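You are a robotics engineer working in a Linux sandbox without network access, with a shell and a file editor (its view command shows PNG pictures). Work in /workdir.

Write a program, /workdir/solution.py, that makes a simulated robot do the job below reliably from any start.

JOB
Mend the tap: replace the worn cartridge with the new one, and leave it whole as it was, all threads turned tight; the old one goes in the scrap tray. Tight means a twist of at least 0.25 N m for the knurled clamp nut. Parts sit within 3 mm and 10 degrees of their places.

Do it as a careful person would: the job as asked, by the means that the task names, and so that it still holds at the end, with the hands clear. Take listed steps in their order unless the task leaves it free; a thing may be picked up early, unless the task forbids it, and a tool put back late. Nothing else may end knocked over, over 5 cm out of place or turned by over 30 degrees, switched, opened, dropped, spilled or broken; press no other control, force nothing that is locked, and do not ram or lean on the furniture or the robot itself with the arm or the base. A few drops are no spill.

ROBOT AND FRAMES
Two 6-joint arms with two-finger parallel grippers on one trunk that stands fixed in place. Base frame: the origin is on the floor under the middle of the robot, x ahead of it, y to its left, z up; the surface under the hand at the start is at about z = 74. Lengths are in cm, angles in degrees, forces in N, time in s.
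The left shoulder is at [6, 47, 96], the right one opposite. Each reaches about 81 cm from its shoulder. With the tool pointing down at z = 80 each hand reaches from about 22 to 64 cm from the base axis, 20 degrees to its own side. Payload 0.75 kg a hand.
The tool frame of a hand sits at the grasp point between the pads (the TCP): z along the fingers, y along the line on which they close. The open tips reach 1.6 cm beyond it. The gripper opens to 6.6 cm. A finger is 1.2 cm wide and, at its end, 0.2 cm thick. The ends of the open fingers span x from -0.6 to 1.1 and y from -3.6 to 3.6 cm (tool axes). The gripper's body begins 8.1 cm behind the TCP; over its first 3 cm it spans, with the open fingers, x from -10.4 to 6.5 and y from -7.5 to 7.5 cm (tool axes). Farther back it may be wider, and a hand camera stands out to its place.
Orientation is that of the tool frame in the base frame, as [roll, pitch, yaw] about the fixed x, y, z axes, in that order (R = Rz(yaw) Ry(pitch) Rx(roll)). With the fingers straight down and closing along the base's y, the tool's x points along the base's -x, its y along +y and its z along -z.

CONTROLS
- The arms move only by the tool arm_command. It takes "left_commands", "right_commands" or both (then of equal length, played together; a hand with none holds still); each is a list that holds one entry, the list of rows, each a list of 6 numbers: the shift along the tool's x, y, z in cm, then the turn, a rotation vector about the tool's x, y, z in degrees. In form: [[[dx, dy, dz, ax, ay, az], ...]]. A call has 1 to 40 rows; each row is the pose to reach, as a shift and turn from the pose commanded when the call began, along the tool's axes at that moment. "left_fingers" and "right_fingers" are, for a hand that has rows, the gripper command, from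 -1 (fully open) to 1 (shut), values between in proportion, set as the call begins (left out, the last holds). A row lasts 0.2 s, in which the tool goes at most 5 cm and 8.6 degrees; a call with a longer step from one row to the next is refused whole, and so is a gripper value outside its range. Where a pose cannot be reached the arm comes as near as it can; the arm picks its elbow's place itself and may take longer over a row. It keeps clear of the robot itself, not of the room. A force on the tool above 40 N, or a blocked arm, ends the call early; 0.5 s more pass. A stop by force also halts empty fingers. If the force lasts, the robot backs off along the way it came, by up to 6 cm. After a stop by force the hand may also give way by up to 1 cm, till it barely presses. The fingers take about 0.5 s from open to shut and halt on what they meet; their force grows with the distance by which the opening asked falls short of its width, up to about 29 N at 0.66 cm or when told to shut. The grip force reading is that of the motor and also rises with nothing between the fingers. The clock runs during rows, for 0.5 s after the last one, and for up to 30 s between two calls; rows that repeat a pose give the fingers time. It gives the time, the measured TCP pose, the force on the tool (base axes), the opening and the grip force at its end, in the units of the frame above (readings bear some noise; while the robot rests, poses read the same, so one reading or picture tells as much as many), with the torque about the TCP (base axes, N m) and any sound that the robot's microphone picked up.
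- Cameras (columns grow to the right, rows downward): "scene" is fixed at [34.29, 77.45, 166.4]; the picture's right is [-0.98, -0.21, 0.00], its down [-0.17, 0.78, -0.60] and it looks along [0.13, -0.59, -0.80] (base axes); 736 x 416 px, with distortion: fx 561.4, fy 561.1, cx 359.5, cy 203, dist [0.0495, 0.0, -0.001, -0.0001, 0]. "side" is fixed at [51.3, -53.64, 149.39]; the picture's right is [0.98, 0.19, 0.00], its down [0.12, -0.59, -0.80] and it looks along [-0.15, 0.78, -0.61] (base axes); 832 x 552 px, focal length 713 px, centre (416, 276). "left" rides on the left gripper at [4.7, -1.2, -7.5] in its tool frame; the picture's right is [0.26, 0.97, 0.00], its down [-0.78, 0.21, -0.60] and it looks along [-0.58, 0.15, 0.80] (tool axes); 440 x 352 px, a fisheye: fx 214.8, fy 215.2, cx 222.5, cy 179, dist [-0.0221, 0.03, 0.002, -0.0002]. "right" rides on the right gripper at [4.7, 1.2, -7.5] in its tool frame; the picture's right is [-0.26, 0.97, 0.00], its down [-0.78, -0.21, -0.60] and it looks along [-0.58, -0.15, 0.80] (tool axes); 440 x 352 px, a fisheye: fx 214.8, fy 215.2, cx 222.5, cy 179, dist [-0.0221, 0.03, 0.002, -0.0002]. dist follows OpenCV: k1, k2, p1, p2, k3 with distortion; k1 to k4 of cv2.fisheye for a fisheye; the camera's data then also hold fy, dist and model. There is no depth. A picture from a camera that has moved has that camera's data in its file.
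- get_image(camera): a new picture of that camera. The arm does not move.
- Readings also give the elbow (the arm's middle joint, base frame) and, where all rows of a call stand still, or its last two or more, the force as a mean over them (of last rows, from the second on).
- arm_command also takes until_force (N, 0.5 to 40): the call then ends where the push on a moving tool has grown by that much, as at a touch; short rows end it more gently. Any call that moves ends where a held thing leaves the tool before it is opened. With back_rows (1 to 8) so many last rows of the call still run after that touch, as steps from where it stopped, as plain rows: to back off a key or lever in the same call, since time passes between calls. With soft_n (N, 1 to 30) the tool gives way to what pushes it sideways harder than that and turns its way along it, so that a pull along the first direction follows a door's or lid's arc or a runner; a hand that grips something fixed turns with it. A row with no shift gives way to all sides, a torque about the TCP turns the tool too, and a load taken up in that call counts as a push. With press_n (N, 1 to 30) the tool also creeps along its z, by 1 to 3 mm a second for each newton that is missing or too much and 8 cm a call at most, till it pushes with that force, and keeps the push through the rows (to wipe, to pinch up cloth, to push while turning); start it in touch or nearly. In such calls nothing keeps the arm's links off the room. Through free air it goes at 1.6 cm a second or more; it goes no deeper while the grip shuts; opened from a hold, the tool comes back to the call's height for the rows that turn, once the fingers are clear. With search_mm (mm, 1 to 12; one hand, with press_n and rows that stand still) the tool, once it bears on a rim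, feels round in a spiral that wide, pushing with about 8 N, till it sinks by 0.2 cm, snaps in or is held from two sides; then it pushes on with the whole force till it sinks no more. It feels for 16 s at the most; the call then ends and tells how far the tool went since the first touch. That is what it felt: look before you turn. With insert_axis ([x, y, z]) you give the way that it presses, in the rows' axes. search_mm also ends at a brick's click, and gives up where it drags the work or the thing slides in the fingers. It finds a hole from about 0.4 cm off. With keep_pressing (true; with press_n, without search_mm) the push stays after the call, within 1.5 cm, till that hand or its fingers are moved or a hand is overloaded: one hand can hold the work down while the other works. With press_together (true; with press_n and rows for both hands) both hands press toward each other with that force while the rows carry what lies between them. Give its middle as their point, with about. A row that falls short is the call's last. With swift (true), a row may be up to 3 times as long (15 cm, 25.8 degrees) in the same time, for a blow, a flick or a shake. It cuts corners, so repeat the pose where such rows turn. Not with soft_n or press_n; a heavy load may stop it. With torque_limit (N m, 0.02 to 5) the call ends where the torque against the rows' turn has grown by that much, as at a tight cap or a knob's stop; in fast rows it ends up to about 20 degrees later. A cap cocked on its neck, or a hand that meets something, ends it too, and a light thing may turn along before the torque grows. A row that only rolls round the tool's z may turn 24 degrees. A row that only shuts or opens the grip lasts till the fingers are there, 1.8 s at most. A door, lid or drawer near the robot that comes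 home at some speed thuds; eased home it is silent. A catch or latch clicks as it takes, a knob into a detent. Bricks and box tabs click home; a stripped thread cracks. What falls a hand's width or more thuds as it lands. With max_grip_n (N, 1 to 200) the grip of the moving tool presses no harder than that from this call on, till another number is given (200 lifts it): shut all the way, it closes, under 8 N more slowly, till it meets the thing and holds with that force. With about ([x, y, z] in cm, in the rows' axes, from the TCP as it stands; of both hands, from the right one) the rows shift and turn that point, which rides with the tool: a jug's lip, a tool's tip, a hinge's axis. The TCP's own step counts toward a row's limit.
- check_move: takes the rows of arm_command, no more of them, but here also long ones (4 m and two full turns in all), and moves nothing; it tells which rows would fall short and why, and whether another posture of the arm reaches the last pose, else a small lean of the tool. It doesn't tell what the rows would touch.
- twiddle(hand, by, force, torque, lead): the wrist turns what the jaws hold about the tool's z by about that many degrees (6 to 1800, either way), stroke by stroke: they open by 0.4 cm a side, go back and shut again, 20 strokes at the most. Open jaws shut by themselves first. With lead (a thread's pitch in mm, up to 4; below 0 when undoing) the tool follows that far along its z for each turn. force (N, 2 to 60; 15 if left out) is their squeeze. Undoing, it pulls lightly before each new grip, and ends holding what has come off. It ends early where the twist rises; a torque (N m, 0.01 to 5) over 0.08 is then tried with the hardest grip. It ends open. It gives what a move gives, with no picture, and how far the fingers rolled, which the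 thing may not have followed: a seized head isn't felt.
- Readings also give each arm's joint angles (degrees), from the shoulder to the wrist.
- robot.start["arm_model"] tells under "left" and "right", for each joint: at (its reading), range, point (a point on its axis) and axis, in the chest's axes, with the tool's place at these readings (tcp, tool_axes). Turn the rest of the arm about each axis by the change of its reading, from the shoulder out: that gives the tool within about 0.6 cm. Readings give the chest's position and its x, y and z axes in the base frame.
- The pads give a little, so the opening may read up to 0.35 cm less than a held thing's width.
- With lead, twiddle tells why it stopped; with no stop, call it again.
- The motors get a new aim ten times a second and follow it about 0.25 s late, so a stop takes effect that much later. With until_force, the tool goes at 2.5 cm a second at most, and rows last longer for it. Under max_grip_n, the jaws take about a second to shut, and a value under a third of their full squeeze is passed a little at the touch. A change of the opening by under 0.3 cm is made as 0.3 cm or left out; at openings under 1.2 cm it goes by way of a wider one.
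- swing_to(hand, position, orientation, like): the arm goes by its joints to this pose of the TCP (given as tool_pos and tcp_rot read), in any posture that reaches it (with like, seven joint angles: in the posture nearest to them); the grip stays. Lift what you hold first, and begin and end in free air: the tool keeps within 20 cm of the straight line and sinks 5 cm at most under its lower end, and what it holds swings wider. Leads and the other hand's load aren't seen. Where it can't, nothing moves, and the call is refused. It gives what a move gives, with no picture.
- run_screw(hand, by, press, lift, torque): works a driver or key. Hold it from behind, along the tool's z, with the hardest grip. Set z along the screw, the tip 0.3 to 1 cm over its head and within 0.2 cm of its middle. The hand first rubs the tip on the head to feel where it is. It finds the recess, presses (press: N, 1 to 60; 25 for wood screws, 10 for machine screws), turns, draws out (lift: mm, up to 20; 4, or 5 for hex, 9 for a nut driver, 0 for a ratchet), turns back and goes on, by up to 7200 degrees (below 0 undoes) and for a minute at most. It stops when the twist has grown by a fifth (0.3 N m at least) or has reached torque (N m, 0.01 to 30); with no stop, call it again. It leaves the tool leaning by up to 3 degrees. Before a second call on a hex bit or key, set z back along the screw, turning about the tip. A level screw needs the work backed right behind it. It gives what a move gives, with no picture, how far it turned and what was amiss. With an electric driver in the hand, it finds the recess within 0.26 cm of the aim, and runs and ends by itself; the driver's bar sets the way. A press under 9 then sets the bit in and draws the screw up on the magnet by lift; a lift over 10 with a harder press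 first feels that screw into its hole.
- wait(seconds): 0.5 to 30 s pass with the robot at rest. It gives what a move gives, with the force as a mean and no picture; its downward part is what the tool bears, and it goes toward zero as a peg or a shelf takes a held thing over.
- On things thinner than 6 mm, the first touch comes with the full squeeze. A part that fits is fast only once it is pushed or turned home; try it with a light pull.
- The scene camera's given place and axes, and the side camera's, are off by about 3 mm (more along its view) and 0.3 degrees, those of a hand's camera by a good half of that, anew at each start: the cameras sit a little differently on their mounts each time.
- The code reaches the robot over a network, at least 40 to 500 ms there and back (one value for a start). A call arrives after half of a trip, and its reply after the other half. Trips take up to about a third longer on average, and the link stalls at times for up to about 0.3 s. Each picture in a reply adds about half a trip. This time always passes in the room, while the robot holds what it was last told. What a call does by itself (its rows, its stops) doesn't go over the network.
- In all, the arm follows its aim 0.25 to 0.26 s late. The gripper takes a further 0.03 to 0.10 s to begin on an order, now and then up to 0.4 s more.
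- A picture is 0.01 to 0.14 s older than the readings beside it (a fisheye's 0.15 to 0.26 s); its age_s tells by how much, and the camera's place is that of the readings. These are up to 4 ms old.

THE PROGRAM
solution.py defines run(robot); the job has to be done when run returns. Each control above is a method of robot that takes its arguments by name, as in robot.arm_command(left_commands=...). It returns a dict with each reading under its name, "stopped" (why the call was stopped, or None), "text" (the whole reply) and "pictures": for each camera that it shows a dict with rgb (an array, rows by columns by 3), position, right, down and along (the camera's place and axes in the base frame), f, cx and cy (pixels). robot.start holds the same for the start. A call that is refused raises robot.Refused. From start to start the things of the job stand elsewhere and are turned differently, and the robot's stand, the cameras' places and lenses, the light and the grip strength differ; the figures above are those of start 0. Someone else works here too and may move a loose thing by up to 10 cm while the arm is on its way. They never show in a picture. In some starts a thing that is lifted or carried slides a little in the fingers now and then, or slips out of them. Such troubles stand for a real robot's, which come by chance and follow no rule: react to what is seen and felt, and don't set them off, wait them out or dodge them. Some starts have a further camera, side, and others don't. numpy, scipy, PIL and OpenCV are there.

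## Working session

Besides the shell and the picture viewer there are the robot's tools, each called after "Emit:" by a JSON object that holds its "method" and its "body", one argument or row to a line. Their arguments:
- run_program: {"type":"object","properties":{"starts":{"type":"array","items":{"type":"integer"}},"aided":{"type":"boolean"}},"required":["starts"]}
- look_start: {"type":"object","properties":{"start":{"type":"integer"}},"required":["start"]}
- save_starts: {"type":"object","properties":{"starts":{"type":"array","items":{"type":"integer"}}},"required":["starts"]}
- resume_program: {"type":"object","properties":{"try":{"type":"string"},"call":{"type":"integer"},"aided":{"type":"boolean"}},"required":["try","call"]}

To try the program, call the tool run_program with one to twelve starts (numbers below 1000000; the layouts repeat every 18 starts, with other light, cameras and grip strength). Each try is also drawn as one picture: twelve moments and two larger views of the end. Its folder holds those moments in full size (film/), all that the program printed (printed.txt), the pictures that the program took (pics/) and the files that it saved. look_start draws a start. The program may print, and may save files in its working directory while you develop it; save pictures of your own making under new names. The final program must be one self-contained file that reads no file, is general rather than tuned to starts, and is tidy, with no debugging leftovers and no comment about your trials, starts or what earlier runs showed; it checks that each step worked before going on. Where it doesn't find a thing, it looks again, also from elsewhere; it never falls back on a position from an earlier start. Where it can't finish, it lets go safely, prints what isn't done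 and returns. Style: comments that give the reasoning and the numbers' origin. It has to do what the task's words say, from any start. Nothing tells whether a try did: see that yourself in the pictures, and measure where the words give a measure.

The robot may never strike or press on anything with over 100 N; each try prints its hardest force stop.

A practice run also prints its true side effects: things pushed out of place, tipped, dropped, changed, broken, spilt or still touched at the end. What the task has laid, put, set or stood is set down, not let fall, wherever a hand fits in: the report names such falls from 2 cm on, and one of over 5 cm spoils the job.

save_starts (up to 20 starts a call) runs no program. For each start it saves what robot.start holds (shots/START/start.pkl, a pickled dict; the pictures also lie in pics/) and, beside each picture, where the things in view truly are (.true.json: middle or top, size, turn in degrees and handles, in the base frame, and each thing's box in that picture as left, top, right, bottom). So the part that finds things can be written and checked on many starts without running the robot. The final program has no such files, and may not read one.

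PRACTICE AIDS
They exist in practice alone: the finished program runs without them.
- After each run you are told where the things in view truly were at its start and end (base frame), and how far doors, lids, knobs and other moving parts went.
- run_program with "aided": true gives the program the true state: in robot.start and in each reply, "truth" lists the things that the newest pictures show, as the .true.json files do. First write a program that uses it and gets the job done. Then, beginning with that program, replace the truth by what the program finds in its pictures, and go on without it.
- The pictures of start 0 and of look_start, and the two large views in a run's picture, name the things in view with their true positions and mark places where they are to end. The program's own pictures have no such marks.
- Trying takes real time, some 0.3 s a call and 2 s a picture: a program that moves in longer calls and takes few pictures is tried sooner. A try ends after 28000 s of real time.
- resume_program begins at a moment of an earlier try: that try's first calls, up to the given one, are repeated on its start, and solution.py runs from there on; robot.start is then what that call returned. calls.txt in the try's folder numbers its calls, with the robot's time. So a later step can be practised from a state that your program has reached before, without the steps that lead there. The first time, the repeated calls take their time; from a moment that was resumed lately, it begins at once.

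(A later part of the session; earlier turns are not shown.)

View /workdir/v/a.png

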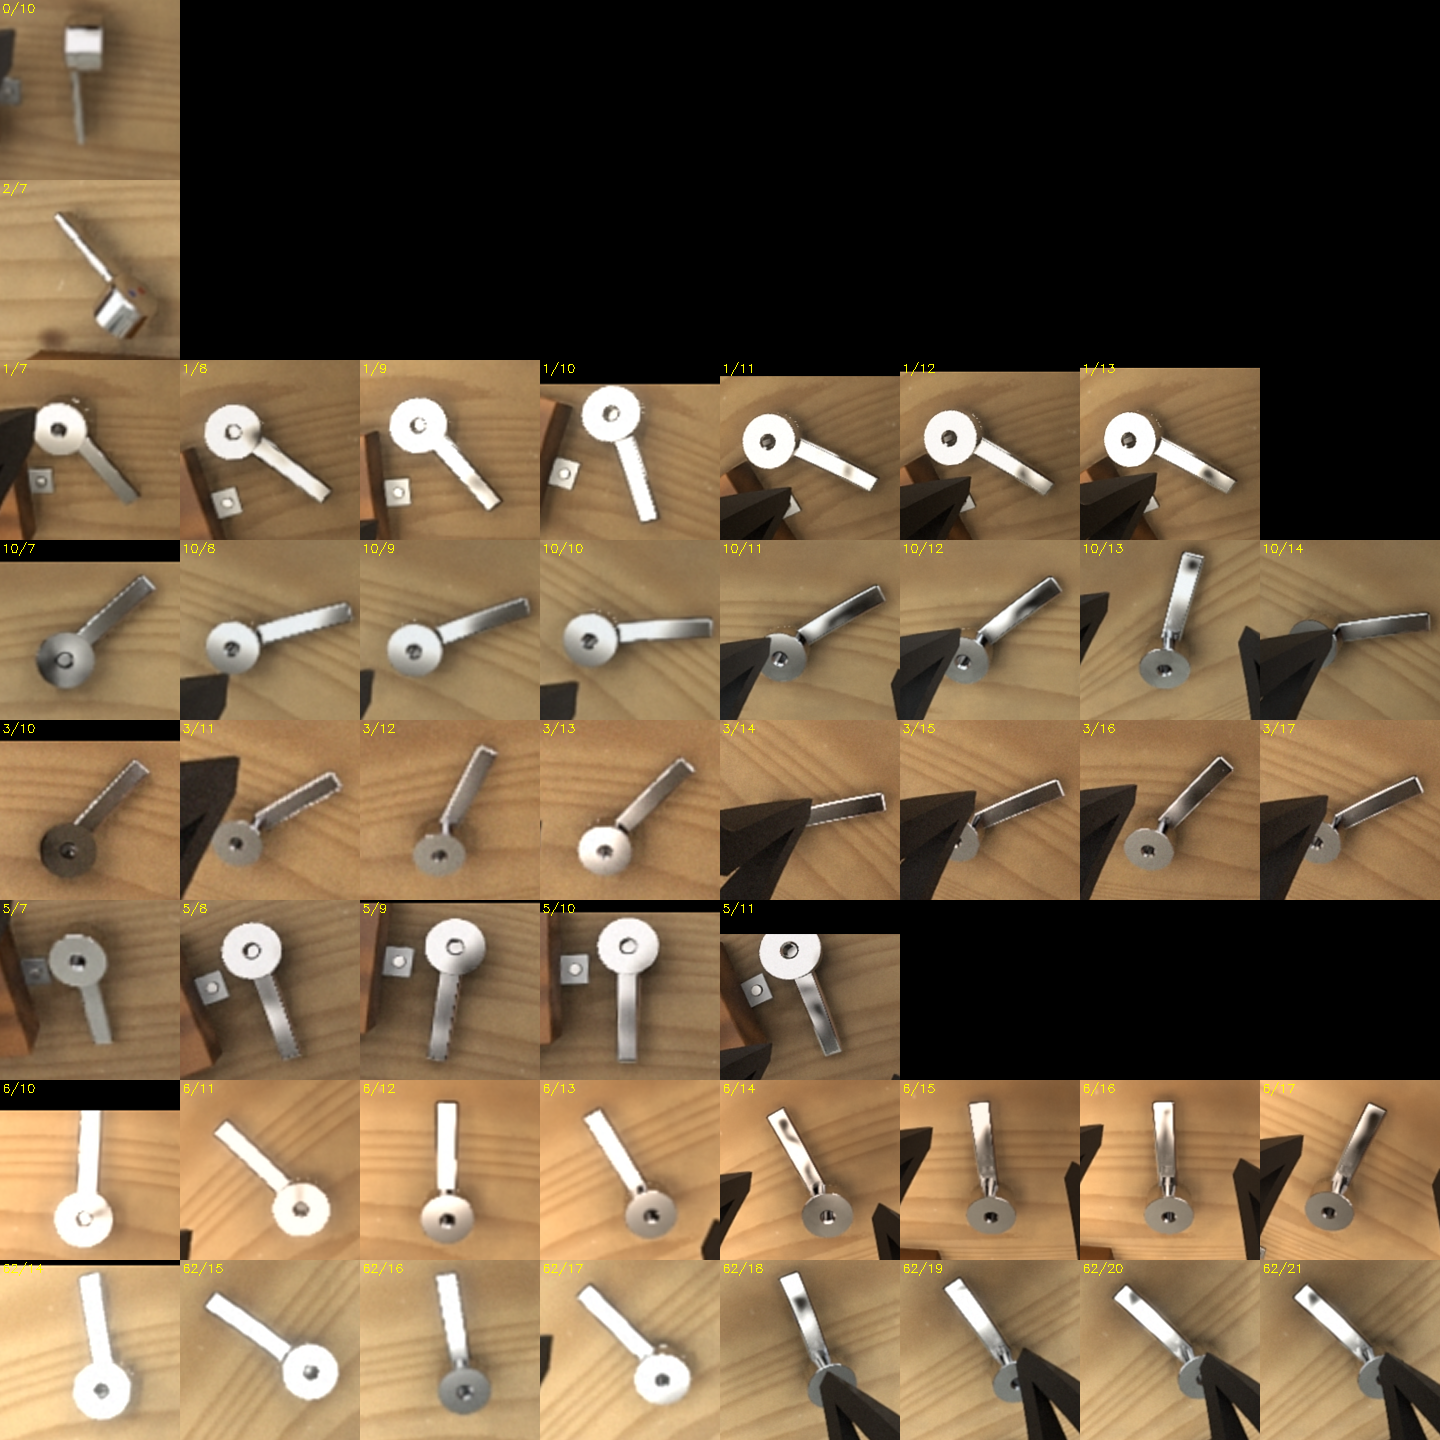

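View /workdir/v/b.png

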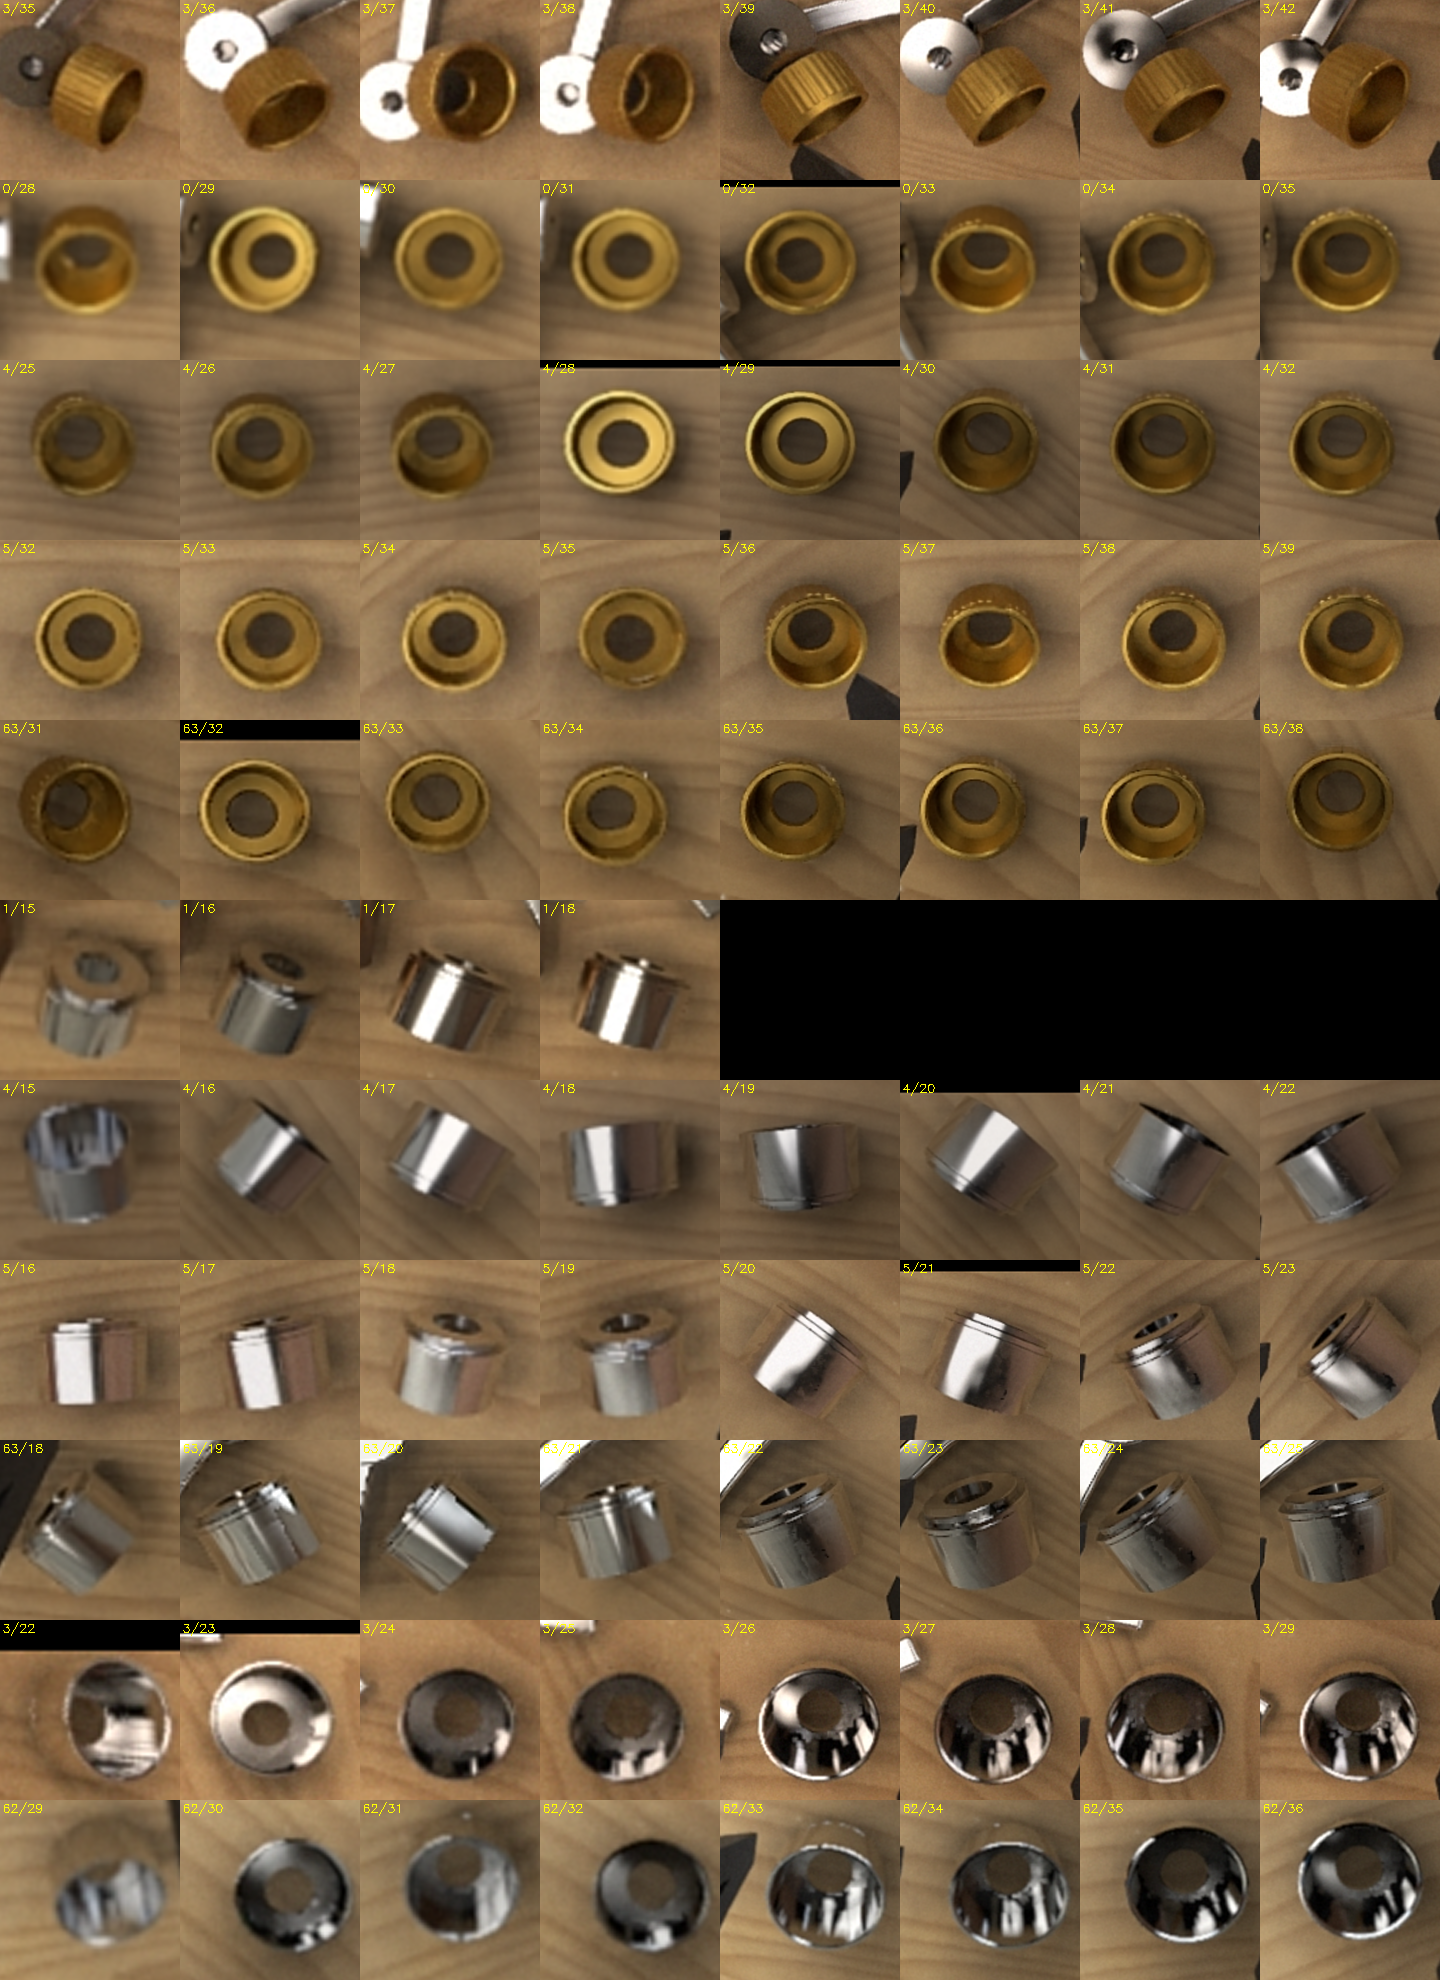

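```bash
cd /workdir && wc -l src/*.py && cat src/a_head.py src/b_camera.py
```

```text
   98 src/a_head.py
  160 src/b_camera.py
  193 src/c_bench.py
  265 src/d_hand.py
  111 src/e_find.py
  285 src/f_part.py
  649 src/h_job.py
 1761 total
"""Replace the worn cartridge of a mixer tap.

The leaflet gives the stack from below: cartridge (lug in the notch), pressure ring, clamp nut,
shroud, lever (over the spout).  The left hand takes the stack off, stands the parts on the
bench and puts them back.  A cartridge that lies, or has to go, beyond its reach is passed on
by way of a spot on the bench that both hands reach.  Each step is checked by a picture or by the
fingers' opening; a part that slips, topples or has been moved is sought and taken again.

The fits leave under a millimetre of play, while the arms' readings are off by millimetres and
degrees.  So the true pose of a hand is measured: the grain of the bench, seen by the fixed
camera, is a map, and each picture of a hand's camera is matched to it.  All places below are
in that map's frame (close to the base frame), in cm and degrees.  The sizes and colours of the
tap's parts are as the hands' cameras show them; those of the robot are from its description.
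"""
import contextlib
import copy
import functools
import itertools

import cv2
import numpy as np
from scipy.ndimage import gaussian_filter1d, map_coordinates, median_filter, uniform_filter1d
from scipy.optimize import least_squares
from scipy.spatial.transform import Rotation

BENCH_Z = 74.0                  # the top that the robot and the tap stand on
COLLAR_Z = BENCH_Z + 12.5       # the rim of the brass collar that takes the cartridge
LEVER_TOP = BENCH_Z + 17.5      # the top of the whole tap
UP = np.array([0.0, 0.0, 1.0])


class Trouble(Exception):
    """A step did not work and cannot be put right."""


class Mishap(Trouble):
    """A part slipped or would not go in; the step may be tried again."""


# ---------------------------------------------------------------------------------------------
# Geometry
# ---------------------------------------------------------------------------------------------

def turn(vector):
    """Rotation matrix of a rotation vector in degrees."""
    return Rotation.from_rotvec(np.array(vector, float), degrees=True).as_matrix()


def turn_of(matrix):
    """Rotation vector, in degrees, of a rotation matrix."""
    return Rotation.from_matrix(matrix).as_rotvec(degrees=True)


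def unit(v):
    return v / (np.linalg.norm(v, axis=-1, keepdims=True) + 1e-12)


def swing(a, b):
    """The smallest rotation that takes direction a to direction b."""
    axis = np.cross(a, b)
    return turn(unit(axis) * np.degrees(np.arctan2(np.linalg.norm(axis), np.dot(a, b))))


def angle_between(a, b):
    return np.degrees(np.arccos(np.clip(np.dot(unit(a), unit(b)), -1, 1)))


def wrap(angle):
    return (angle + 180) % 360 - 180


def bearing(v):
    return np.degrees(np.arctan2(v[1], v[0]))


def heading(angle):
    return np.array([np.cos(np.radians(angle)), np.sin(np.radians(angle)), 0.0])


def at_height(place, z):
    return np.array([place[0], place[1], z], float)


def apart(a, b):
    """Level distance between two places."""
    return float(np.hypot(a[0] - b[0], a[1] - b[1]))


def upright(R):
    """The orientation with its z axis set vertical."""
    return swing(R[:, 2], UP) @ R


def tool_rot(yaw, lean=0.0):
    """Fingers down, leaning ahead by `lean`.  At yaw 0 the camera is on the robot's side."""
    return turn([0, 0, yaw]) @ turn([0, -lean, 0]) @ np.diag([-1.0, 1.0, -1.0])


# ---------------------------------------------------------------------------------------------
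# Pictures
# ---------------------------------------------------------------------------------------------

def blur(image, sigma):
    return cv2.GaussianBlur(image, (0, 0), sigma)


def disc(radius):
    return cv2.getStructuringElement(cv2.MORPH_ELLIPSE, (2 * int(radius) + 1,) * 2)


class View:
    """One picture, with the lens and the pose (p, R) of its camera."""

    def __init__(self, picture):
        self.rgb = np.asarray(picture["rgb"])
        self.height, self.width = self.rgb.shape[:2]
        self.p = np.array(picture["position"], float)
        u, _, vt = np.linalg.svd(np.array([picture[k] for k in ("right", "down", "along")]).T)
        self.R = u @ vt
        self.focal = np.array([picture["f"], picture.get("fy", picture["f"])], float)
        self.centre = np.array([picture["cx"], picture["cy"]], float)
        self.fisheye = picture.get("model") == "fisheye"
        self.k = np.array(picture.get("dist", np.zeros(5)), float)
        self._tint = self._slopes = None

    def placed(self, p, R):
        """The same picture with another pose of the camera."""
        other = copy.copy(self)
        other.p, other.R = np.array(p, float), R
        return other

    def moved(self, step):
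        """The same picture with the camera shifted and turned by six numbers."""
        return self.placed(self.p + step[:3], turn(step[3:]) @ self.R)

    def offset(self, other):
        """The shift and turn that take another view's camera to this one's."""
        return np.r_[self.p - other.p, turn_of(self.R @ other.R.T)]

    def _bend(self, theta):
        t, k = theta ** 2, self.k
        return 1 + t * (k[0] + t * (k[1] + t * (k[2] + t * k[3])))

    def _distort(self, a, b):
        k, r2 = self.k, a * a + b * b
        gain = 1 + r2 * (k[0] + r2 * (k[1] + r2 * k[4]))
        return (a * gain + 2 * k[2] * a * b + k[3] * (r2 + 2 * a * a),
                b * gain + k[2] * (r2 + 2 * b * b) + 2 * k[3] * a * b)

    def project(self, points):
        q = (np.asarray(points, float) - self.p) @ self.R
        x, y, z = q[..., 0], q[..., 1], q[..., 2]
        if self.fisheye:
            r = np.hypot(x, y) + 1e-9
            theta = np.arctan2(r, z)
            gain = theta * self._bend(theta) / r
            a, b = x * gain, y * gain
        else:
            z = np.maximum(z, 1e-3)
            a, b = self._distort(x / z, y / z)
        return np.stack([a, b], -1) * self.focal + self.centre

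    def rays(self, pixels):
        q = (np.asarray(pixels, float) - self.centre) / self.focal
        a, b = q[..., 0], q[..., 1]
        if self.fisheye:
            r = theta = np.hypot(a, b) + 1e-9
            for _ in range(6):
                theta = r / self._bend(theta)
            rays = np.stack([np.sin(theta) * a / r, np.sin(theta) * b / r, np.cos(theta)], -1)
        else:
            x, y = a, b
            for _ in range(6):
                da, db = self._distort(x, y)
                x, y = x + a - da, y + b - db
            rays = unit(np.stack([x, y, np.ones_like(x)], -1))
        return rays @ self.R.T

    def hit(self, pixels, z):
        """Where the rays of these pixels meet the level z (far away, if they don't)."""
        d = self.rays(pixels)
        return self.p + d * ((z - self.p[2]) / np.minimum(d[..., 2:], -1e-3))

    def pixels(self):
        return np.stack(np.meshgrid(np.arange(self.width), np.arange(self.height)), -1)

    def shows(self, pixels, margin=3):
        """Whether pixels lie in the picture; a fisheye's corners are dark from 1.09 f on."""
        u, v = pixels[..., 0], pixels[..., 1]
        inside = (u > margin) & (u < self.width - margin) & (v > margin) & (v < self.height - margin)
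        if self.fisheye:
            inside &= np.linalg.norm((pixels - self.centre) / self.focal, axis=-1) < 1.06
        return inside

    def sample(self, image, points, how=cv2.INTER_LINEAR):
        """The values of an image of this view at a 2-D array of points."""
        uv = self.project(points).astype(np.float32)
        return cv2.remap(image, uv[..., 0], uv[..., 1], how)

    def tint(self):
        """Redness log(r/g), yellowness log(g/b) and lightness log(g), less those of the bench.

        Measured against the bench, they don't depend on the camera's gain or colour cast.
        """
        if self._tint is None:
            log = np.log(blur(self.rgb.astype(np.float32), 0.7) + 4)
            tint = np.dstack([log[..., 0] - log[..., 1], log[..., 1] - log[..., 2], log[..., 1]])
            spot = self.hit(self.pixels(), BENCH_Z)
            near = (np.abs(spot[..., 0] - 43) < 25) & (np.abs(spot[..., 1] - 15) < 50)
            warm = tint[near & (tint > [0.03, 0.1, np.log(50)]).all(2)]
            if len(warm) < 500:
                warm = tint.reshape(-1, 3)
            # The bench has the commonest of the warm colours.
            counts, reds, yellows = np.histogram2d(warm[:, 0], warm[:, 1], 50)
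            i, j = np.unravel_index(blur(counts, 1.5).argmax(), counts.shape)
            wood = warm[np.hypot(warm[:, 0] - reds[i], (warm[:, 1] - yellows[j]) / 2) < 0.08]
            self._tint = tint - np.median(wood if len(wood) else warm, 0)
        return self._tint

    def slopes(self):
        """The structure tensor (uu, uv, vv); from 3 % a pixel on, all edges count about alike."""
        if self._slopes is None:
            dv, du = np.gradient(blur(np.log(self.rgb.astype(np.float32) + 20), 1.2), axis=(0, 1))
            tensor = np.dstack([(du * du).sum(2), (du * dv).sum(2), (dv * dv).sum(2)])
            tensor = blur(tensor / (tensor[..., :1] + tensor[..., 2:] + 0.03 ** 2), 1.0)
            self._slopes = tensor * self.shows(self.pixels())[..., None]
        return self._slopes


def level_grid(centre, z, half, step):
    """A square of points at the level z; rows run along x, columns along y."""
    s = np.arange(-round(half / step), round(half / step) + 1) * step
    x, y = np.meshgrid(centre[0] + s, centre[1] + s, indexing="ij")
    return np.dstack([x, y, np.full_like(x, z)])


def find_edges(view, image, points, tangents, reach, signed=False):
    """Look across the picture of a contour, `reach` pixels to either side, for the best edge.

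    Gives the edges' pixels, the contour's normals and the edges' steepness.  With `signed`,
    only edges count that get lighter toward the contour's left.
    """
    uv = view.project(points)
    along = unit(view.project(points + 1e-3 * tangents) - uv)
    normal = np.c_[along[:, 1], -along[:, 0]]
    s = np.arange(-reach - 2, reach + 2.01, 0.25)
    line = uv[:, None] + s[None, :, None] * normal[:, None]
    slopes = np.array([gaussian_filter1d(map_coordinates(
        channel, [line[..., 1], line[..., 0]], order=1, mode="nearest"), 3, axis=1, order=1) * 4
        for channel in np.moveaxis(np.atleast_3d(image), 2, 0)])
    steep = slopes.mean(0) if signed else np.sqrt((slopes ** 2).mean(0))
    # Only true peaks count, and of two like ones the nearer.
    peak = (steep >= np.roll(steep, 1, 1)) & (steep > np.roll(steep, -1, 1)) & (np.abs(s) <= reach)
    best = (steep * peak * (1 - 0.5 * (s / reach) ** 2)).argmax(1)
    rows = np.arange(len(uv))
    return uv + s[best, None] * normal, normal, (steep * peak)[rows, best] * view.shows(uv)
```

```bash
cd /workdir && cat src/c_bench.py src/d_hand.py
```

```text
# ---------------------------------------------------------------------------------------------
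# The bench as a map
# ---------------------------------------------------------------------------------------------

def band_pass(image, mask, fine, coarse):
    """Keep the detail between two scales (pixels), from the masked pixels alone."""
    def mean(sigma):
        return blur(image * mask, sigma) / (blur(mask, sigma) + 1e-4)
    return (mean(fine) - mean(coarse)) * mask


class Bench:
    """The grain of the bench from above, and the matching of pictures to it."""

    STEP = 0.125                # cm a cell: about a hand camera's pixel from working height

    def __init__(self):
        x, y = np.meshgrid(np.arange(16, 92, self.STEP), np.arange(-44, 76, self.STEP), indexing="ij")
        self.points = np.dstack([x, y, np.full_like(x, BENCH_Z)])
        self.views = []
        self.hidden = []        # balls, as (middle, radius)
        self.rebuild()

    def wood(self, view):
        """The picture's log lightness, and the mask of what has the bench's colour."""
        red, yellow, light = np.moveaxis(view.tint(), 2, 0)
        rays = view.rays(view.pixels())
        usable = (light > -0.9) & (rays[..., 2] < -0.3) & view.shows(view.pixels(), 1)
        plain = usable & (np.abs(red) < 0.1) & (np.abs(yellow) < 0.2)
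        # Knots are redder, as the tap's block is, but under 4.5 cm across.
        brown = usable & ~plain & (red > 0) & (red < 0.4) & (np.abs(yellow) < 0.25)
        count, labels, stats, middles = cv2.connectedComponentsWithStats((~plain).astype(np.uint8))
        size = stats[:, 2:4].max(1) * np.linalg.norm(view.hit(middles, BENCH_Z) - view.p, axis=1)
        share = np.bincount(labels.ravel(), brown.ravel(), count) / np.maximum(stats[:, 4], 1)
        mask = plain | ((size / view.focal[0] < 4.5) & (share > 0.95))[labels]
        for middle, radius in self.hidden:
            way = middle - view.p
            mask &= rays @ unit(way) < np.sqrt(max(0, 1 - radius ** 2 / (way @ way)))
        return (np.log(view.rgb.astype(np.float32).mean(2) + 4),
                cv2.erode(mask.astype(np.uint8), disc(2)).astype(np.float32))

    @staticmethod
    def flatten(view, image, mask, points):
        return (view.sample(image, points, cv2.INTER_CUBIC),
                (view.sample(mask, points) > 0.99).astype(np.float32))

    def rebuild(self):
        views, self.views = self.views, []
        self.total = np.zeros(self.points.shape[:2], np.float32)
        self.weight = np.zeros_like(self.total)
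        for view in views:
            self.add(view)

    def add(self, view):
        """Blend a picture of known pose into the map; finer pixels count for more."""
        image, mask = self.flatten(view, *self.wood(view), self.points)
        distance = np.linalg.norm(self.points - view.p, axis=2)
        cells_a_pixel = distance ** 2 / (view.p[2] - BENCH_Z) / view.focal[0] / self.STEP
        weight = (mask / (1 + cells_a_pixel ** 2)).astype(np.float32)
        self.total += weight * band_pass(image, mask, 0.3, 2.0 / self.STEP)
        self.weight += weight
        self.views.append(view)

    def hide_tap(self, place, radius):
        """Leave the tap out of the pictures, for its chrome mirrors the wood."""
        self.hidden = [(at_height(place, z), radius) for z in np.arange(LEVER_TOP - 0.5, BENCH_Z + 3, -4)]

    def rescale(self, factor, about):
        """Stretch the map's frame about a point of the bench."""
        self.views = [v.placed(about + factor * (v.p - about), v.R) for v in self.views]
        self.rebuild()

    def is_bare(self, place, radius):
        """Whether the pictures showed nothing but wood round this place."""
        near = np.linalg.norm(self.points[::3, ::3, :2] - place[:2], axis=2) < radius
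        return near.any() and (self.weight[::3, ::3][near] > 0).mean() > 0.97

    def shows_taken(self, view, place, rows):
        """Whether a picture's top rows show something other than wood on much of 6 by 6 cm."""
        square = level_grid(place, BENCH_Z, 3, 0.25)
        pixels, wood = view.project(square), self.flatten(view, *self.wood(view), square)[1]
        return np.mean(view.shows(pixels, 5) & (pixels[..., 1] < rows) & (wood == 0)) > 0.4

    def _layer(self, view, skip):
        """The part of the map that a camera may see, with every skip-th cell."""
        reach = 1.5 * (view.p[2] - BENCH_Z) + 4
        middle = view.hit(view.centre, BENCH_Z) * 0.5 + view.p * 0.5
        if not view.fisheye:
            middle, reach = self.points.mean((0, 1)), 100
        low, high = [np.maximum(0, (middle[:2] + d - self.points[0, 0, :2]) / self.STEP).astype(int)
                     for d in (-reach, reach)]
        part = np.s_[low[0]:high[0]:skip, low[1]:high[1]:skip]
        grain = self.total / (self.weight + 1e-9)
        return (self.points[part], blur(grain, 0.4 * skip)[part],
                (self.weight[part] > 0).astype(np.float32))

    @staticmethod
    def _compare(points, first, second, scales, eyes):
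        """Compare two flattened pictures, each with its mask.

        Gives their correlation, their weighted misfits, and how these fall with the shift and turn
        of each camera at `eyes` (of the first picture; of the second they rise).
        """
        cell, mask = points[1, 0, 0] - points[0, 0, 0], first[1] * second[1]
        ok = cv2.erode(mask, disc(1)) > 0
        if ok.sum() * cell ** 2 < 60:       # less than 60 cm2 of common wood says nothing
            return 0.0, np.zeros(0), np.zeros((len(eyes), 0, 6))
        a, b = [band_pass(g, mask, scales[0] / cell, scales[1] / cell) for g in (first[0], second[0])]
        a, b = a / a[ok].std(), b / b[ok].std()
        dx, dy = [g[ok] for g in np.gradient((a + b) / 2, cell)]
        a, b = a[ok], b[ok]
        # Misfits are alike over about 1 cm2, which makes one sample; steep rays count most.
        spread = 1.48 * np.median(np.abs(a - b)) + 0.05
        weight, slopes = cell / spread / np.hypot(1, (a - b) / (1.5 * spread)), []
        for ray in (points[ok] - eye for eye in eyes):
            pull = np.c_[dx, dy, -(dx * ray[:, 0] + dy * ray[:, 1]) / ray[:, 2]]
            slopes.append(np.c_[pull, np.radians(np.cross(ray, pull))])
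            weight = weight * -unit(ray)[:, 2]
        return unit(weight * a) @ unit(weight * b), weight * (a - b), weight[:, None] * np.array(slopes)

    def _refine(self, view, picture, layer, scales, rounds, prior):
        """Gauss-Newton on the camera's pose; gives the view and the grains' correlation."""
        points, *grain = layer
        cell = points[1, 0, 0] - points[0, 0, 0]
        image = blur(picture[0], 0.4 * cell / self.STEP)
        start, stiffness = prior
        score = 0.0
        for _ in range(rounds):
            seen = self.flatten(view, image, picture[1], points)
            score, misfit, (slopes,) = self._compare(points, seen, grain, scales, [view.p])
            step = 1.2 * np.linalg.solve(slopes.T @ slopes + np.diag(stiffness),
                                         slopes.T @ misfit - stiffness * view.offset(start))
            view = view.moved(step)
            if np.abs(step).max() < 0.08 * cell:
                break
        return view, score

    def adjust(self):
        """Move all cameras of the map at once, till each two of their pictures agree.

        A fixed camera that looks aslant and is half a degree off stretches the map by some per
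        cent.  Pictures from several sides agree only on the true plane, so this undoes it.
        """
        points, given, count = self.points[::2, ::2], self.views, len(self.views)
        pictures = [(blur(image, 0.8), mask) for image, mask in map(self.wood, given)]
        stiffness = np.repeat([1 / (2.0 if view.fisheye else 0.4) ** 2 for view in given], 6)
        for scales in [(0.5, 2.5)] * 2 + [(0.25, 1.2)] * 6:
            seen = [self.flatten(view, *picture, points) for view, picture in zip(self.views, pictures)]
            normal = np.diag(stiffness)
            pull = -stiffness * np.concatenate([v.offset(g) for v, g in zip(self.views, given)])
            for i, j in itertools.combinations(range(count), 2):
                _, misfit, slopes = self._compare(points, seen[i], seen[j], scales,
                                                  [self.views[i].p, self.views[j].p])
                slopes, unknowns = np.c_[slopes[0], -slopes[1]], np.r_[6 * i:6 * i + 6, 6 * j:6 * j + 6]
                normal[np.ix_(unknowns, unknowns)] += slopes.T @ slopes
                pull[unknowns] += slopes.T @ misfit
            steps = 1.2 * np.linalg.solve(normal, pull).reshape(count, 6)
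            self.views = [view.moved(step) for view, step in zip(self.views, steps)]
        self.rebuild()

    def _guesses(self, view, picture, layer, spread):
        """The best few poses among tilts of up to `spread` degrees, each at its best shift."""
        points, grain, known = layer
        cell, slack = points[1, 0, 0] - points[0, 0, 0], 5
        target = np.pad(band_pass(grain, known, 0.6, 2.5 / cell), slack)
        image, found = blur(picture[0], 1.6), []
        tilts = np.arange(-spread, spread + 0.1, 2.0)
        for tilt in [(a, b, c) for a in tilts for b in tilts for c in (-3, 0, 3)]:
            guess = view.placed(view.p, turn(tilt) @ view.R)
            seen, mask = self.flatten(guess, image, picture[1], points)
            seen = np.clip(band_pass(seen, mask * known, 0.6, 2.5 / cell), -0.06, 0.06)
            match = cv2.matchTemplate(target, seen, cv2.TM_CCORR) / (np.linalg.norm(seen) + 1e-6)
            i, j = np.unravel_index(match.argmax(), match.shape)
            found.append((match.max(), guess.placed(view.p + cell * np.array([i - slack, j - slack, 0]),
                                                    guess.R)))
        return [guess for _, guess in sorted(found, key=lambda f: -f[0])[:5]]

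    def match(self, view, cm, degrees):
        """The view with its true pose, given one that is good to about so many cm and degrees.

        Also gives the correlation of the picture with the map: about 0.9 where they fit.
        """
        picture = self.wood(view)
        prior = view, 1 / np.repeat([cm, degrees], 3) ** 2.0
        coarse = self._layer(view, 4)
        guesses = self._guesses(view, picture, coarse, 2 * round(degrees)) if degrees >= 2 else [view]
        view, score = max((self._refine(g, picture, coarse, (0.5, 2.5), 8, prior) for g in guesses),
                          key=lambda found: found[1])
        for skip, scales in ((2, (0.25, 1.2)), (1, (0.15, 0.8)))[:2 if view.fisheye else 1]:
            view, score = self._refine(view, picture, self._layer(view, skip), scales, 7, prior)
        return view, score




# ---------------------------------------------------------------------------------------------
# A hand
# ---------------------------------------------------------------------------------------------

class Hand:
    """One arm with its gripper and camera.  p and R are the tool's true pose."""

    OPEN = 6.6
    MATCHED = 0.6       # the least correlation of a picture with the map that counts as a match
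    TRAVEL_Z = 96.0     # a cartridge hanging from here passes 4 cm over the tap's collar
    # The outline of the +y fingertip, open, as the hand's camera sees it (tool axes).
    FINGERTIP = np.array([[1.04, 4.32, 0.38], [0.91, 3.3, 1.65],
                          [-0.09, 3.27, 1.58], [-0.85, 3.5, -0.51]])

    def __init__(self, robot, side, bench):
        self.robot, self.side, self.bench = robot, side, bench
        self.shoulder = np.array([6.0, 47.0 if side == "left" else -47.0, 96.0])
        self._take(robot.start)
        self.aim_p, self.aim_R = self.sagless(self.read_p, self.read_R)     # the commanded pose
        self.shift, self.twist = np.zeros(3), np.eye(3)         # the true pose less the one read
        self.matched_at, self.score = None, 0.0
        self.part, self.grasp, self.lean = None, None, 0        # what it holds, and how
        self.home = np.array([28.0, 1.05 * self.shoulder[1], 104.0])
        view = View(robot.start["pictures"][side])
        self.mount_R = self.read_R.T @ view.R
        self.mount = self._find_mount(view.placed(self.read_R.T @ (view.p - self.read_p), self.mount_R))

    def _take(self, reply):
        def reading(name):
            return np.array(reply[f"{self.side}_{name}"], float)
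        self.read_p = reading("tool_pos")
        self.read_R = Rotation.from_euler("xyz", reading("tcp_rot"), degrees=True).as_matrix()
        self.force, self.moment = reading("contact_force"), reading("moment")
        self.width = float(reading("width"))
        self.joints = reading("joint angles")
        # The roll of forearm and wrist together: about the tool's yaw, counted from the arm's line.
        self.wrist = (self.joints[4] + self.joints[6]) * (1 if self.side == "left" else -1)
        self.stopped = reply.get("stopped")

    def _find_mount(self, view):
        """The camera's true place on the gripper, from the dark fingertips in its picture."""
        points, tangents = [], []
        for side in (-1, 1):
            corners = self.FINGERTIP * [1, side, 1]
            for a, b in zip(corners, corners[1:]):
                points += [a + t * (b - a) for t in np.linspace(0.15, 0.85, 8)]
                tangents += [side * (a - b)] * 8
        points, tangents = np.array(points), np.array(tangents)
        grey, given = view.rgb.astype(float).mean(2), view.p
        for reach in (10, 5, 3):
            edges, normals, _ = find_edges(view, grey, points, tangents, reach, signed=True)

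            def misfit(p):
                off = ((view.placed(p, view.R).project(points) - edges) * normals).sum(1)
                return np.r_[off, p - given]
            view = view.placed(least_squares(misfit, view.p, loss="cauchy", f_scale=0.5).x, view.R)
        return view.p

    @property
    def p(self):
        return self.read_p + self.shift

    @property
    def R(self):
        return self.twist @ self.read_R

    def azimuth(self, place):
        """The direction in which the arm reaches out for a place: the middle of the wrist's yaw."""
        return bearing(place - self.shoulder)

    def facing(self, place, lean):
        """The yaw for working at a place: along the arm's line, as a rule.

        Near by, a leaning hand would line up with the forearm, which is the wrist's dead point.
        """
        azimuth = self.azimuth(place)
        return azimuth - np.copysign(30, azimuth) * (lean > 20 and apart(place, self.shoulder) < 62)

    def reaches(self, p, R):
        """The wrist lies 20 cm behind the tool point, and gets 60.6 cm from the shoulder."""
        return np.linalg.norm(p - 20 * R[:, 2] - self.shoulder) < 59.5

    def sagless(self, p, R):
        """The command that holds a pose: the arm's weight bends the shoulder, 1.3 degrees at 50 cm."""
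        raised = turn(np.cross(p - self.shoulder, UP) * 1.3 / 50)
        return self.shoulder + raised @ (p - self.shoulder), raised @ R

    def within_reach(self, p, R):
        """A point, drawn toward the shoulder as far as the arm needs."""
        while not self.reaches(p, R) and apart(p, self.shoulder) > 30:
            p = p - 0.25 * heading(self.azimuth(p))
        return p

    def overhead(self, place, R):
        """The point at travelling height over a place, or the nearest that the arm reaches."""
        return self.within_reach(at_height(place, max(place[2], self.TRAVEL_Z)), R)

    # -- holding ------------------------------------------------------------------------------

    def hold(self, part):
        """Note the part's pose in the tool's frame."""
        self.part, self.grasp = part, (self.R.T @ (part.foot - self.p), self.R.T @ part.R)

    def load(self):
        """The pose of the held part, if it still sits in the fingers as last noted."""
        return self.p + self.R @ self.grasp[0], self.R @ self.grasp[1]

    def yaw_for(self, direction):
        """The yaw at which the held part's x axis has this bearing."""
        return direction - bearing(tool_rot(0) @ self.grasp[1][:, 0])

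    def carrying_to(self, foot, yaw, axis=UP):
        """The tool's pose, at about this yaw, that gives the held part this foot and axis."""
        R = tool_rot(yaw, self.lean)
        R = swing(R @ self.grasp[1][:, 2], axis) @ R
        return foot - R @ self.grasp[0], R

    # -- seeing -------------------------------------------------------------------------------

    def look(self):
        """Take a picture, and measure the hand's true pose by it."""
        picture = self.robot.get_image(camera=self.side)["pictures"][self.side]
        view = View(picture).placed(self.p + self.R @ self.mount, self.R @ self.mount_R)
        # The readings' error changes by about 0.3 cm and 1 degree over 10 cm.
        way = 100 if self.matched_at is None else np.linalg.norm(self.read_p - self.matched_at)
        cm, degrees = min(1.5, 0.1 + 0.03 * way), min(3, 0.6 + 0.07 * way)
        found, self.score = self.bench.match(view, cm, degrees)
        if self.score < self.MATCHED and degrees < 2:
            found, self.score = self.bench.match(view, 0.6, 2)
        if self.score < self.MATCHED:
            return view
        R = found.R @ self.mount_R.T
        self.twist, self.shift = R @ self.read_R.T, found.p - R @ self.mount - self.read_p
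        self.matched_at = self.read_p
        return found

    # -- moving -------------------------------------------------------------------------------

    def _command(self, rows, **options):
        """Play rows, and keep track of the commanded pose."""
        rows = [[float(v) for v in row] for row in rows]
        reply = self.robot.arm_command(**{f"{self.side}_commands": [rows]}, **options)
        self._take(reply)
        self.aim_p = self.aim_p + self.aim_R @ rows[-1][:3]
        self.aim_R = self.aim_R @ turn(rows[-1][3:])
        # A stop, or a pose out of reach, makes where the arm got to the commanded pose.
        if self.stopped or "out of reach" in reply["text"]:
            self.aim_p, self.aim_R = self.read_p, self.read_R
        if self.part and (self.width < self.part.width - 0.5 or "left the tool" in str(self.stopped)):
            raise Mishap(f"the {self.part.name} slipped")

    def press(self, force, seconds, way=-UP, **options):
        """Creep straight down (or up) till the hand pushes with this force; then stop pushing."""
        try:
            self._command([np.zeros(6)] * round(seconds / 0.2), press_n=force,
                          insert_axis=(self.aim_R.T @ way).tolist(), **options)
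        finally:
            self.anchor()

    def anchor(self):
        """Command the measured pose anew, for pressing has moved the command by an unknown way."""
        p, R = self.sagless(self.read_p, self.read_R)
        with contextlib.suppress(self.robot.Refused):       # at the very end of the arm's reach
            self._take(self.robot.swing_to(
                hand=self.side, position=p.tolist(), like=self.joints.tolist(),
                orientation=Rotation.from_matrix(R).as_euler("xyz", degrees=True).tolist()))
        self.aim_p, self.aim_R = p, R

    def nudge(self, shift, rotation=(0, 0, 0)):
        """Shift and turn the commanded pose (base axes), at most 2.5 cm and 8 degrees a row."""
        row = np.r_[self.aim_R.T @ shift, self.aim_R.T @ rotation]
        count = int(min(39, 1 + 1.58 * max(np.linalg.norm(shift) / 2.5, np.linalg.norm(rotation) / 8)))
        eased = (1 - np.cos(np.pi * np.arange(1, count + 1) / count)) / 2
        self._command([row * part for part in np.r_[eased, 1]])

    def roll(self, angle, rise=0.0, pace=20, **options):
        """Turn the last joint alone; counter-clockwise from above counts positive."""
        count = int(min(39, np.ceil(abs(angle) / pace)))
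        row = np.array([0, 0, -rise, 0, 0, -angle])
        self._command([row * min(1, (i + 1) / count) for i in range(count + 1)], **options)

    def aim_at(self, p, R):
        """Command a pose as it is, without regard to where the hand has got to."""
        p, R = self.sagless(p - self.shift, self.twist.T @ R)
        self.nudge(p - self.aim_p, turn_of(R @ self.aim_R.T))

    def relax(self):
        """Command the pose that the hand is in, so that it neither pushes nor springs off."""
        self.aim_at(self.p, self.R)

    def shut(self, force=200):
        """Shut the fingers; gives their opening, which says nothing if a jolt has halted them."""
        for _ in range(2):
            self._command([np.zeros(6)] * 2, max_grip_n=force, **{f"{self.side}_fingers": 1})
            if not self.stopped:
                return self.width
        raise Mishap(f"the {self.side} hand is caught on something")

    def open(self, width=OPEN):
        """Open the fingers; a jolt halts them, so the order may have to be repeated."""
        self.part = None
        for _ in range(4):
            self._command([np.zeros(6)] * 2, **{f"{self.side}_fingers": 1 - 2 * width / self.OPEN})
            if self.width > width - 0.3 and not self.stopped:
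                return
        raise Trouble(f"the {self.side} gripper does not open")

    def move(self, p, R):
        """Go straight to a pose through free air, to within the joints' friction (1 to 4 cm)."""
        # A big change of yaw has to go the way round that the wrist's stops allow.
        wrist = wrap(bearing(R[:, 1]) - 90 - self.azimuth(p))
        if abs(wrist - self.wrist) > 100:
            self.roll(np.clip(wrist, -160, 160) - self.wrist)
        self.aim_at(p, R)
        if self.stopped or np.linalg.norm(p - self.p) > 7:
            raise Trouble(f"the {self.side} arm did not get through")

    def correct(self, p, R):
        """Add the pose's error to the command.  Repeated, this works through the friction."""
        self.nudge(p - self.p, turn_of(self.twist.T @ R @ self.read_R.T))

    def lift(self, z):
        """Rise to about this height; friction holds a rising hand back by 1 to 4 cm."""
        z = min(z, self.TRAVEL_Z - 1)
        for _ in range(3):
            if self.p[2] < z - 1:
                self.nudge(self.within_reach(at_height(self.p, z + 1), self.R) - self.p)

    def travel(self, p, R):
        """Go over everything to a pose."""
        if apart(p, self.p) > 2.5 or np.linalg.norm(turn_of(R @ self.R.T)) > 20:
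            if self.p[2] < self.TRAVEL_Z - 2:
                self.move(self.overhead(at_height(self.p, self.TRAVEL_Z + 1), self.R), self.R)
            if np.linalg.norm(self.overhead(p, R) - p) > 0.5:
                self.move(self.overhead(p, R), R)
        self.move(p, R)

    def descend(self, p, R):
        """Go down to a grasp in steps, each of which corrects the sideways error.

        Gives False if something holds the hand up before it gets there.  The force reading is
        mostly friction, which swings by 5 N, so only its growth since the last free step counts.
        """
        free = None
        for _ in range(20):
            z, left = self.p[2], self.p[2] - p[2]
            if left < 0.04:
                return True
            asked = min(max(0.8, left / 3), left + 0.02)
            # From 2.8 cm down the open fingers pass the shroud, with 0.5 cm to spare.
            if left > 2.8 and abs(R[:, 1] @ (p - self.p)) > 0.25:
                asked = np.clip(left - 3.4, 0, asked)
            self.correct(at_height(p, z - asked), R)
            if z - self.p[2] > 0.6 * asked:
                free = self.force[2] if free is None else min(self.force[2], free + 1)
            if self.stopped or self.force[2] > 8 + (5 if free is None else free):
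                break
        return self.p[2] < p[2] + 0.4

    def park(self):
        """Out of the other arm's way and of the fixed camera's view."""
        if np.linalg.norm(self.p - self.home) > 5:
            self.travel(self.home, tool_rot(0))
```

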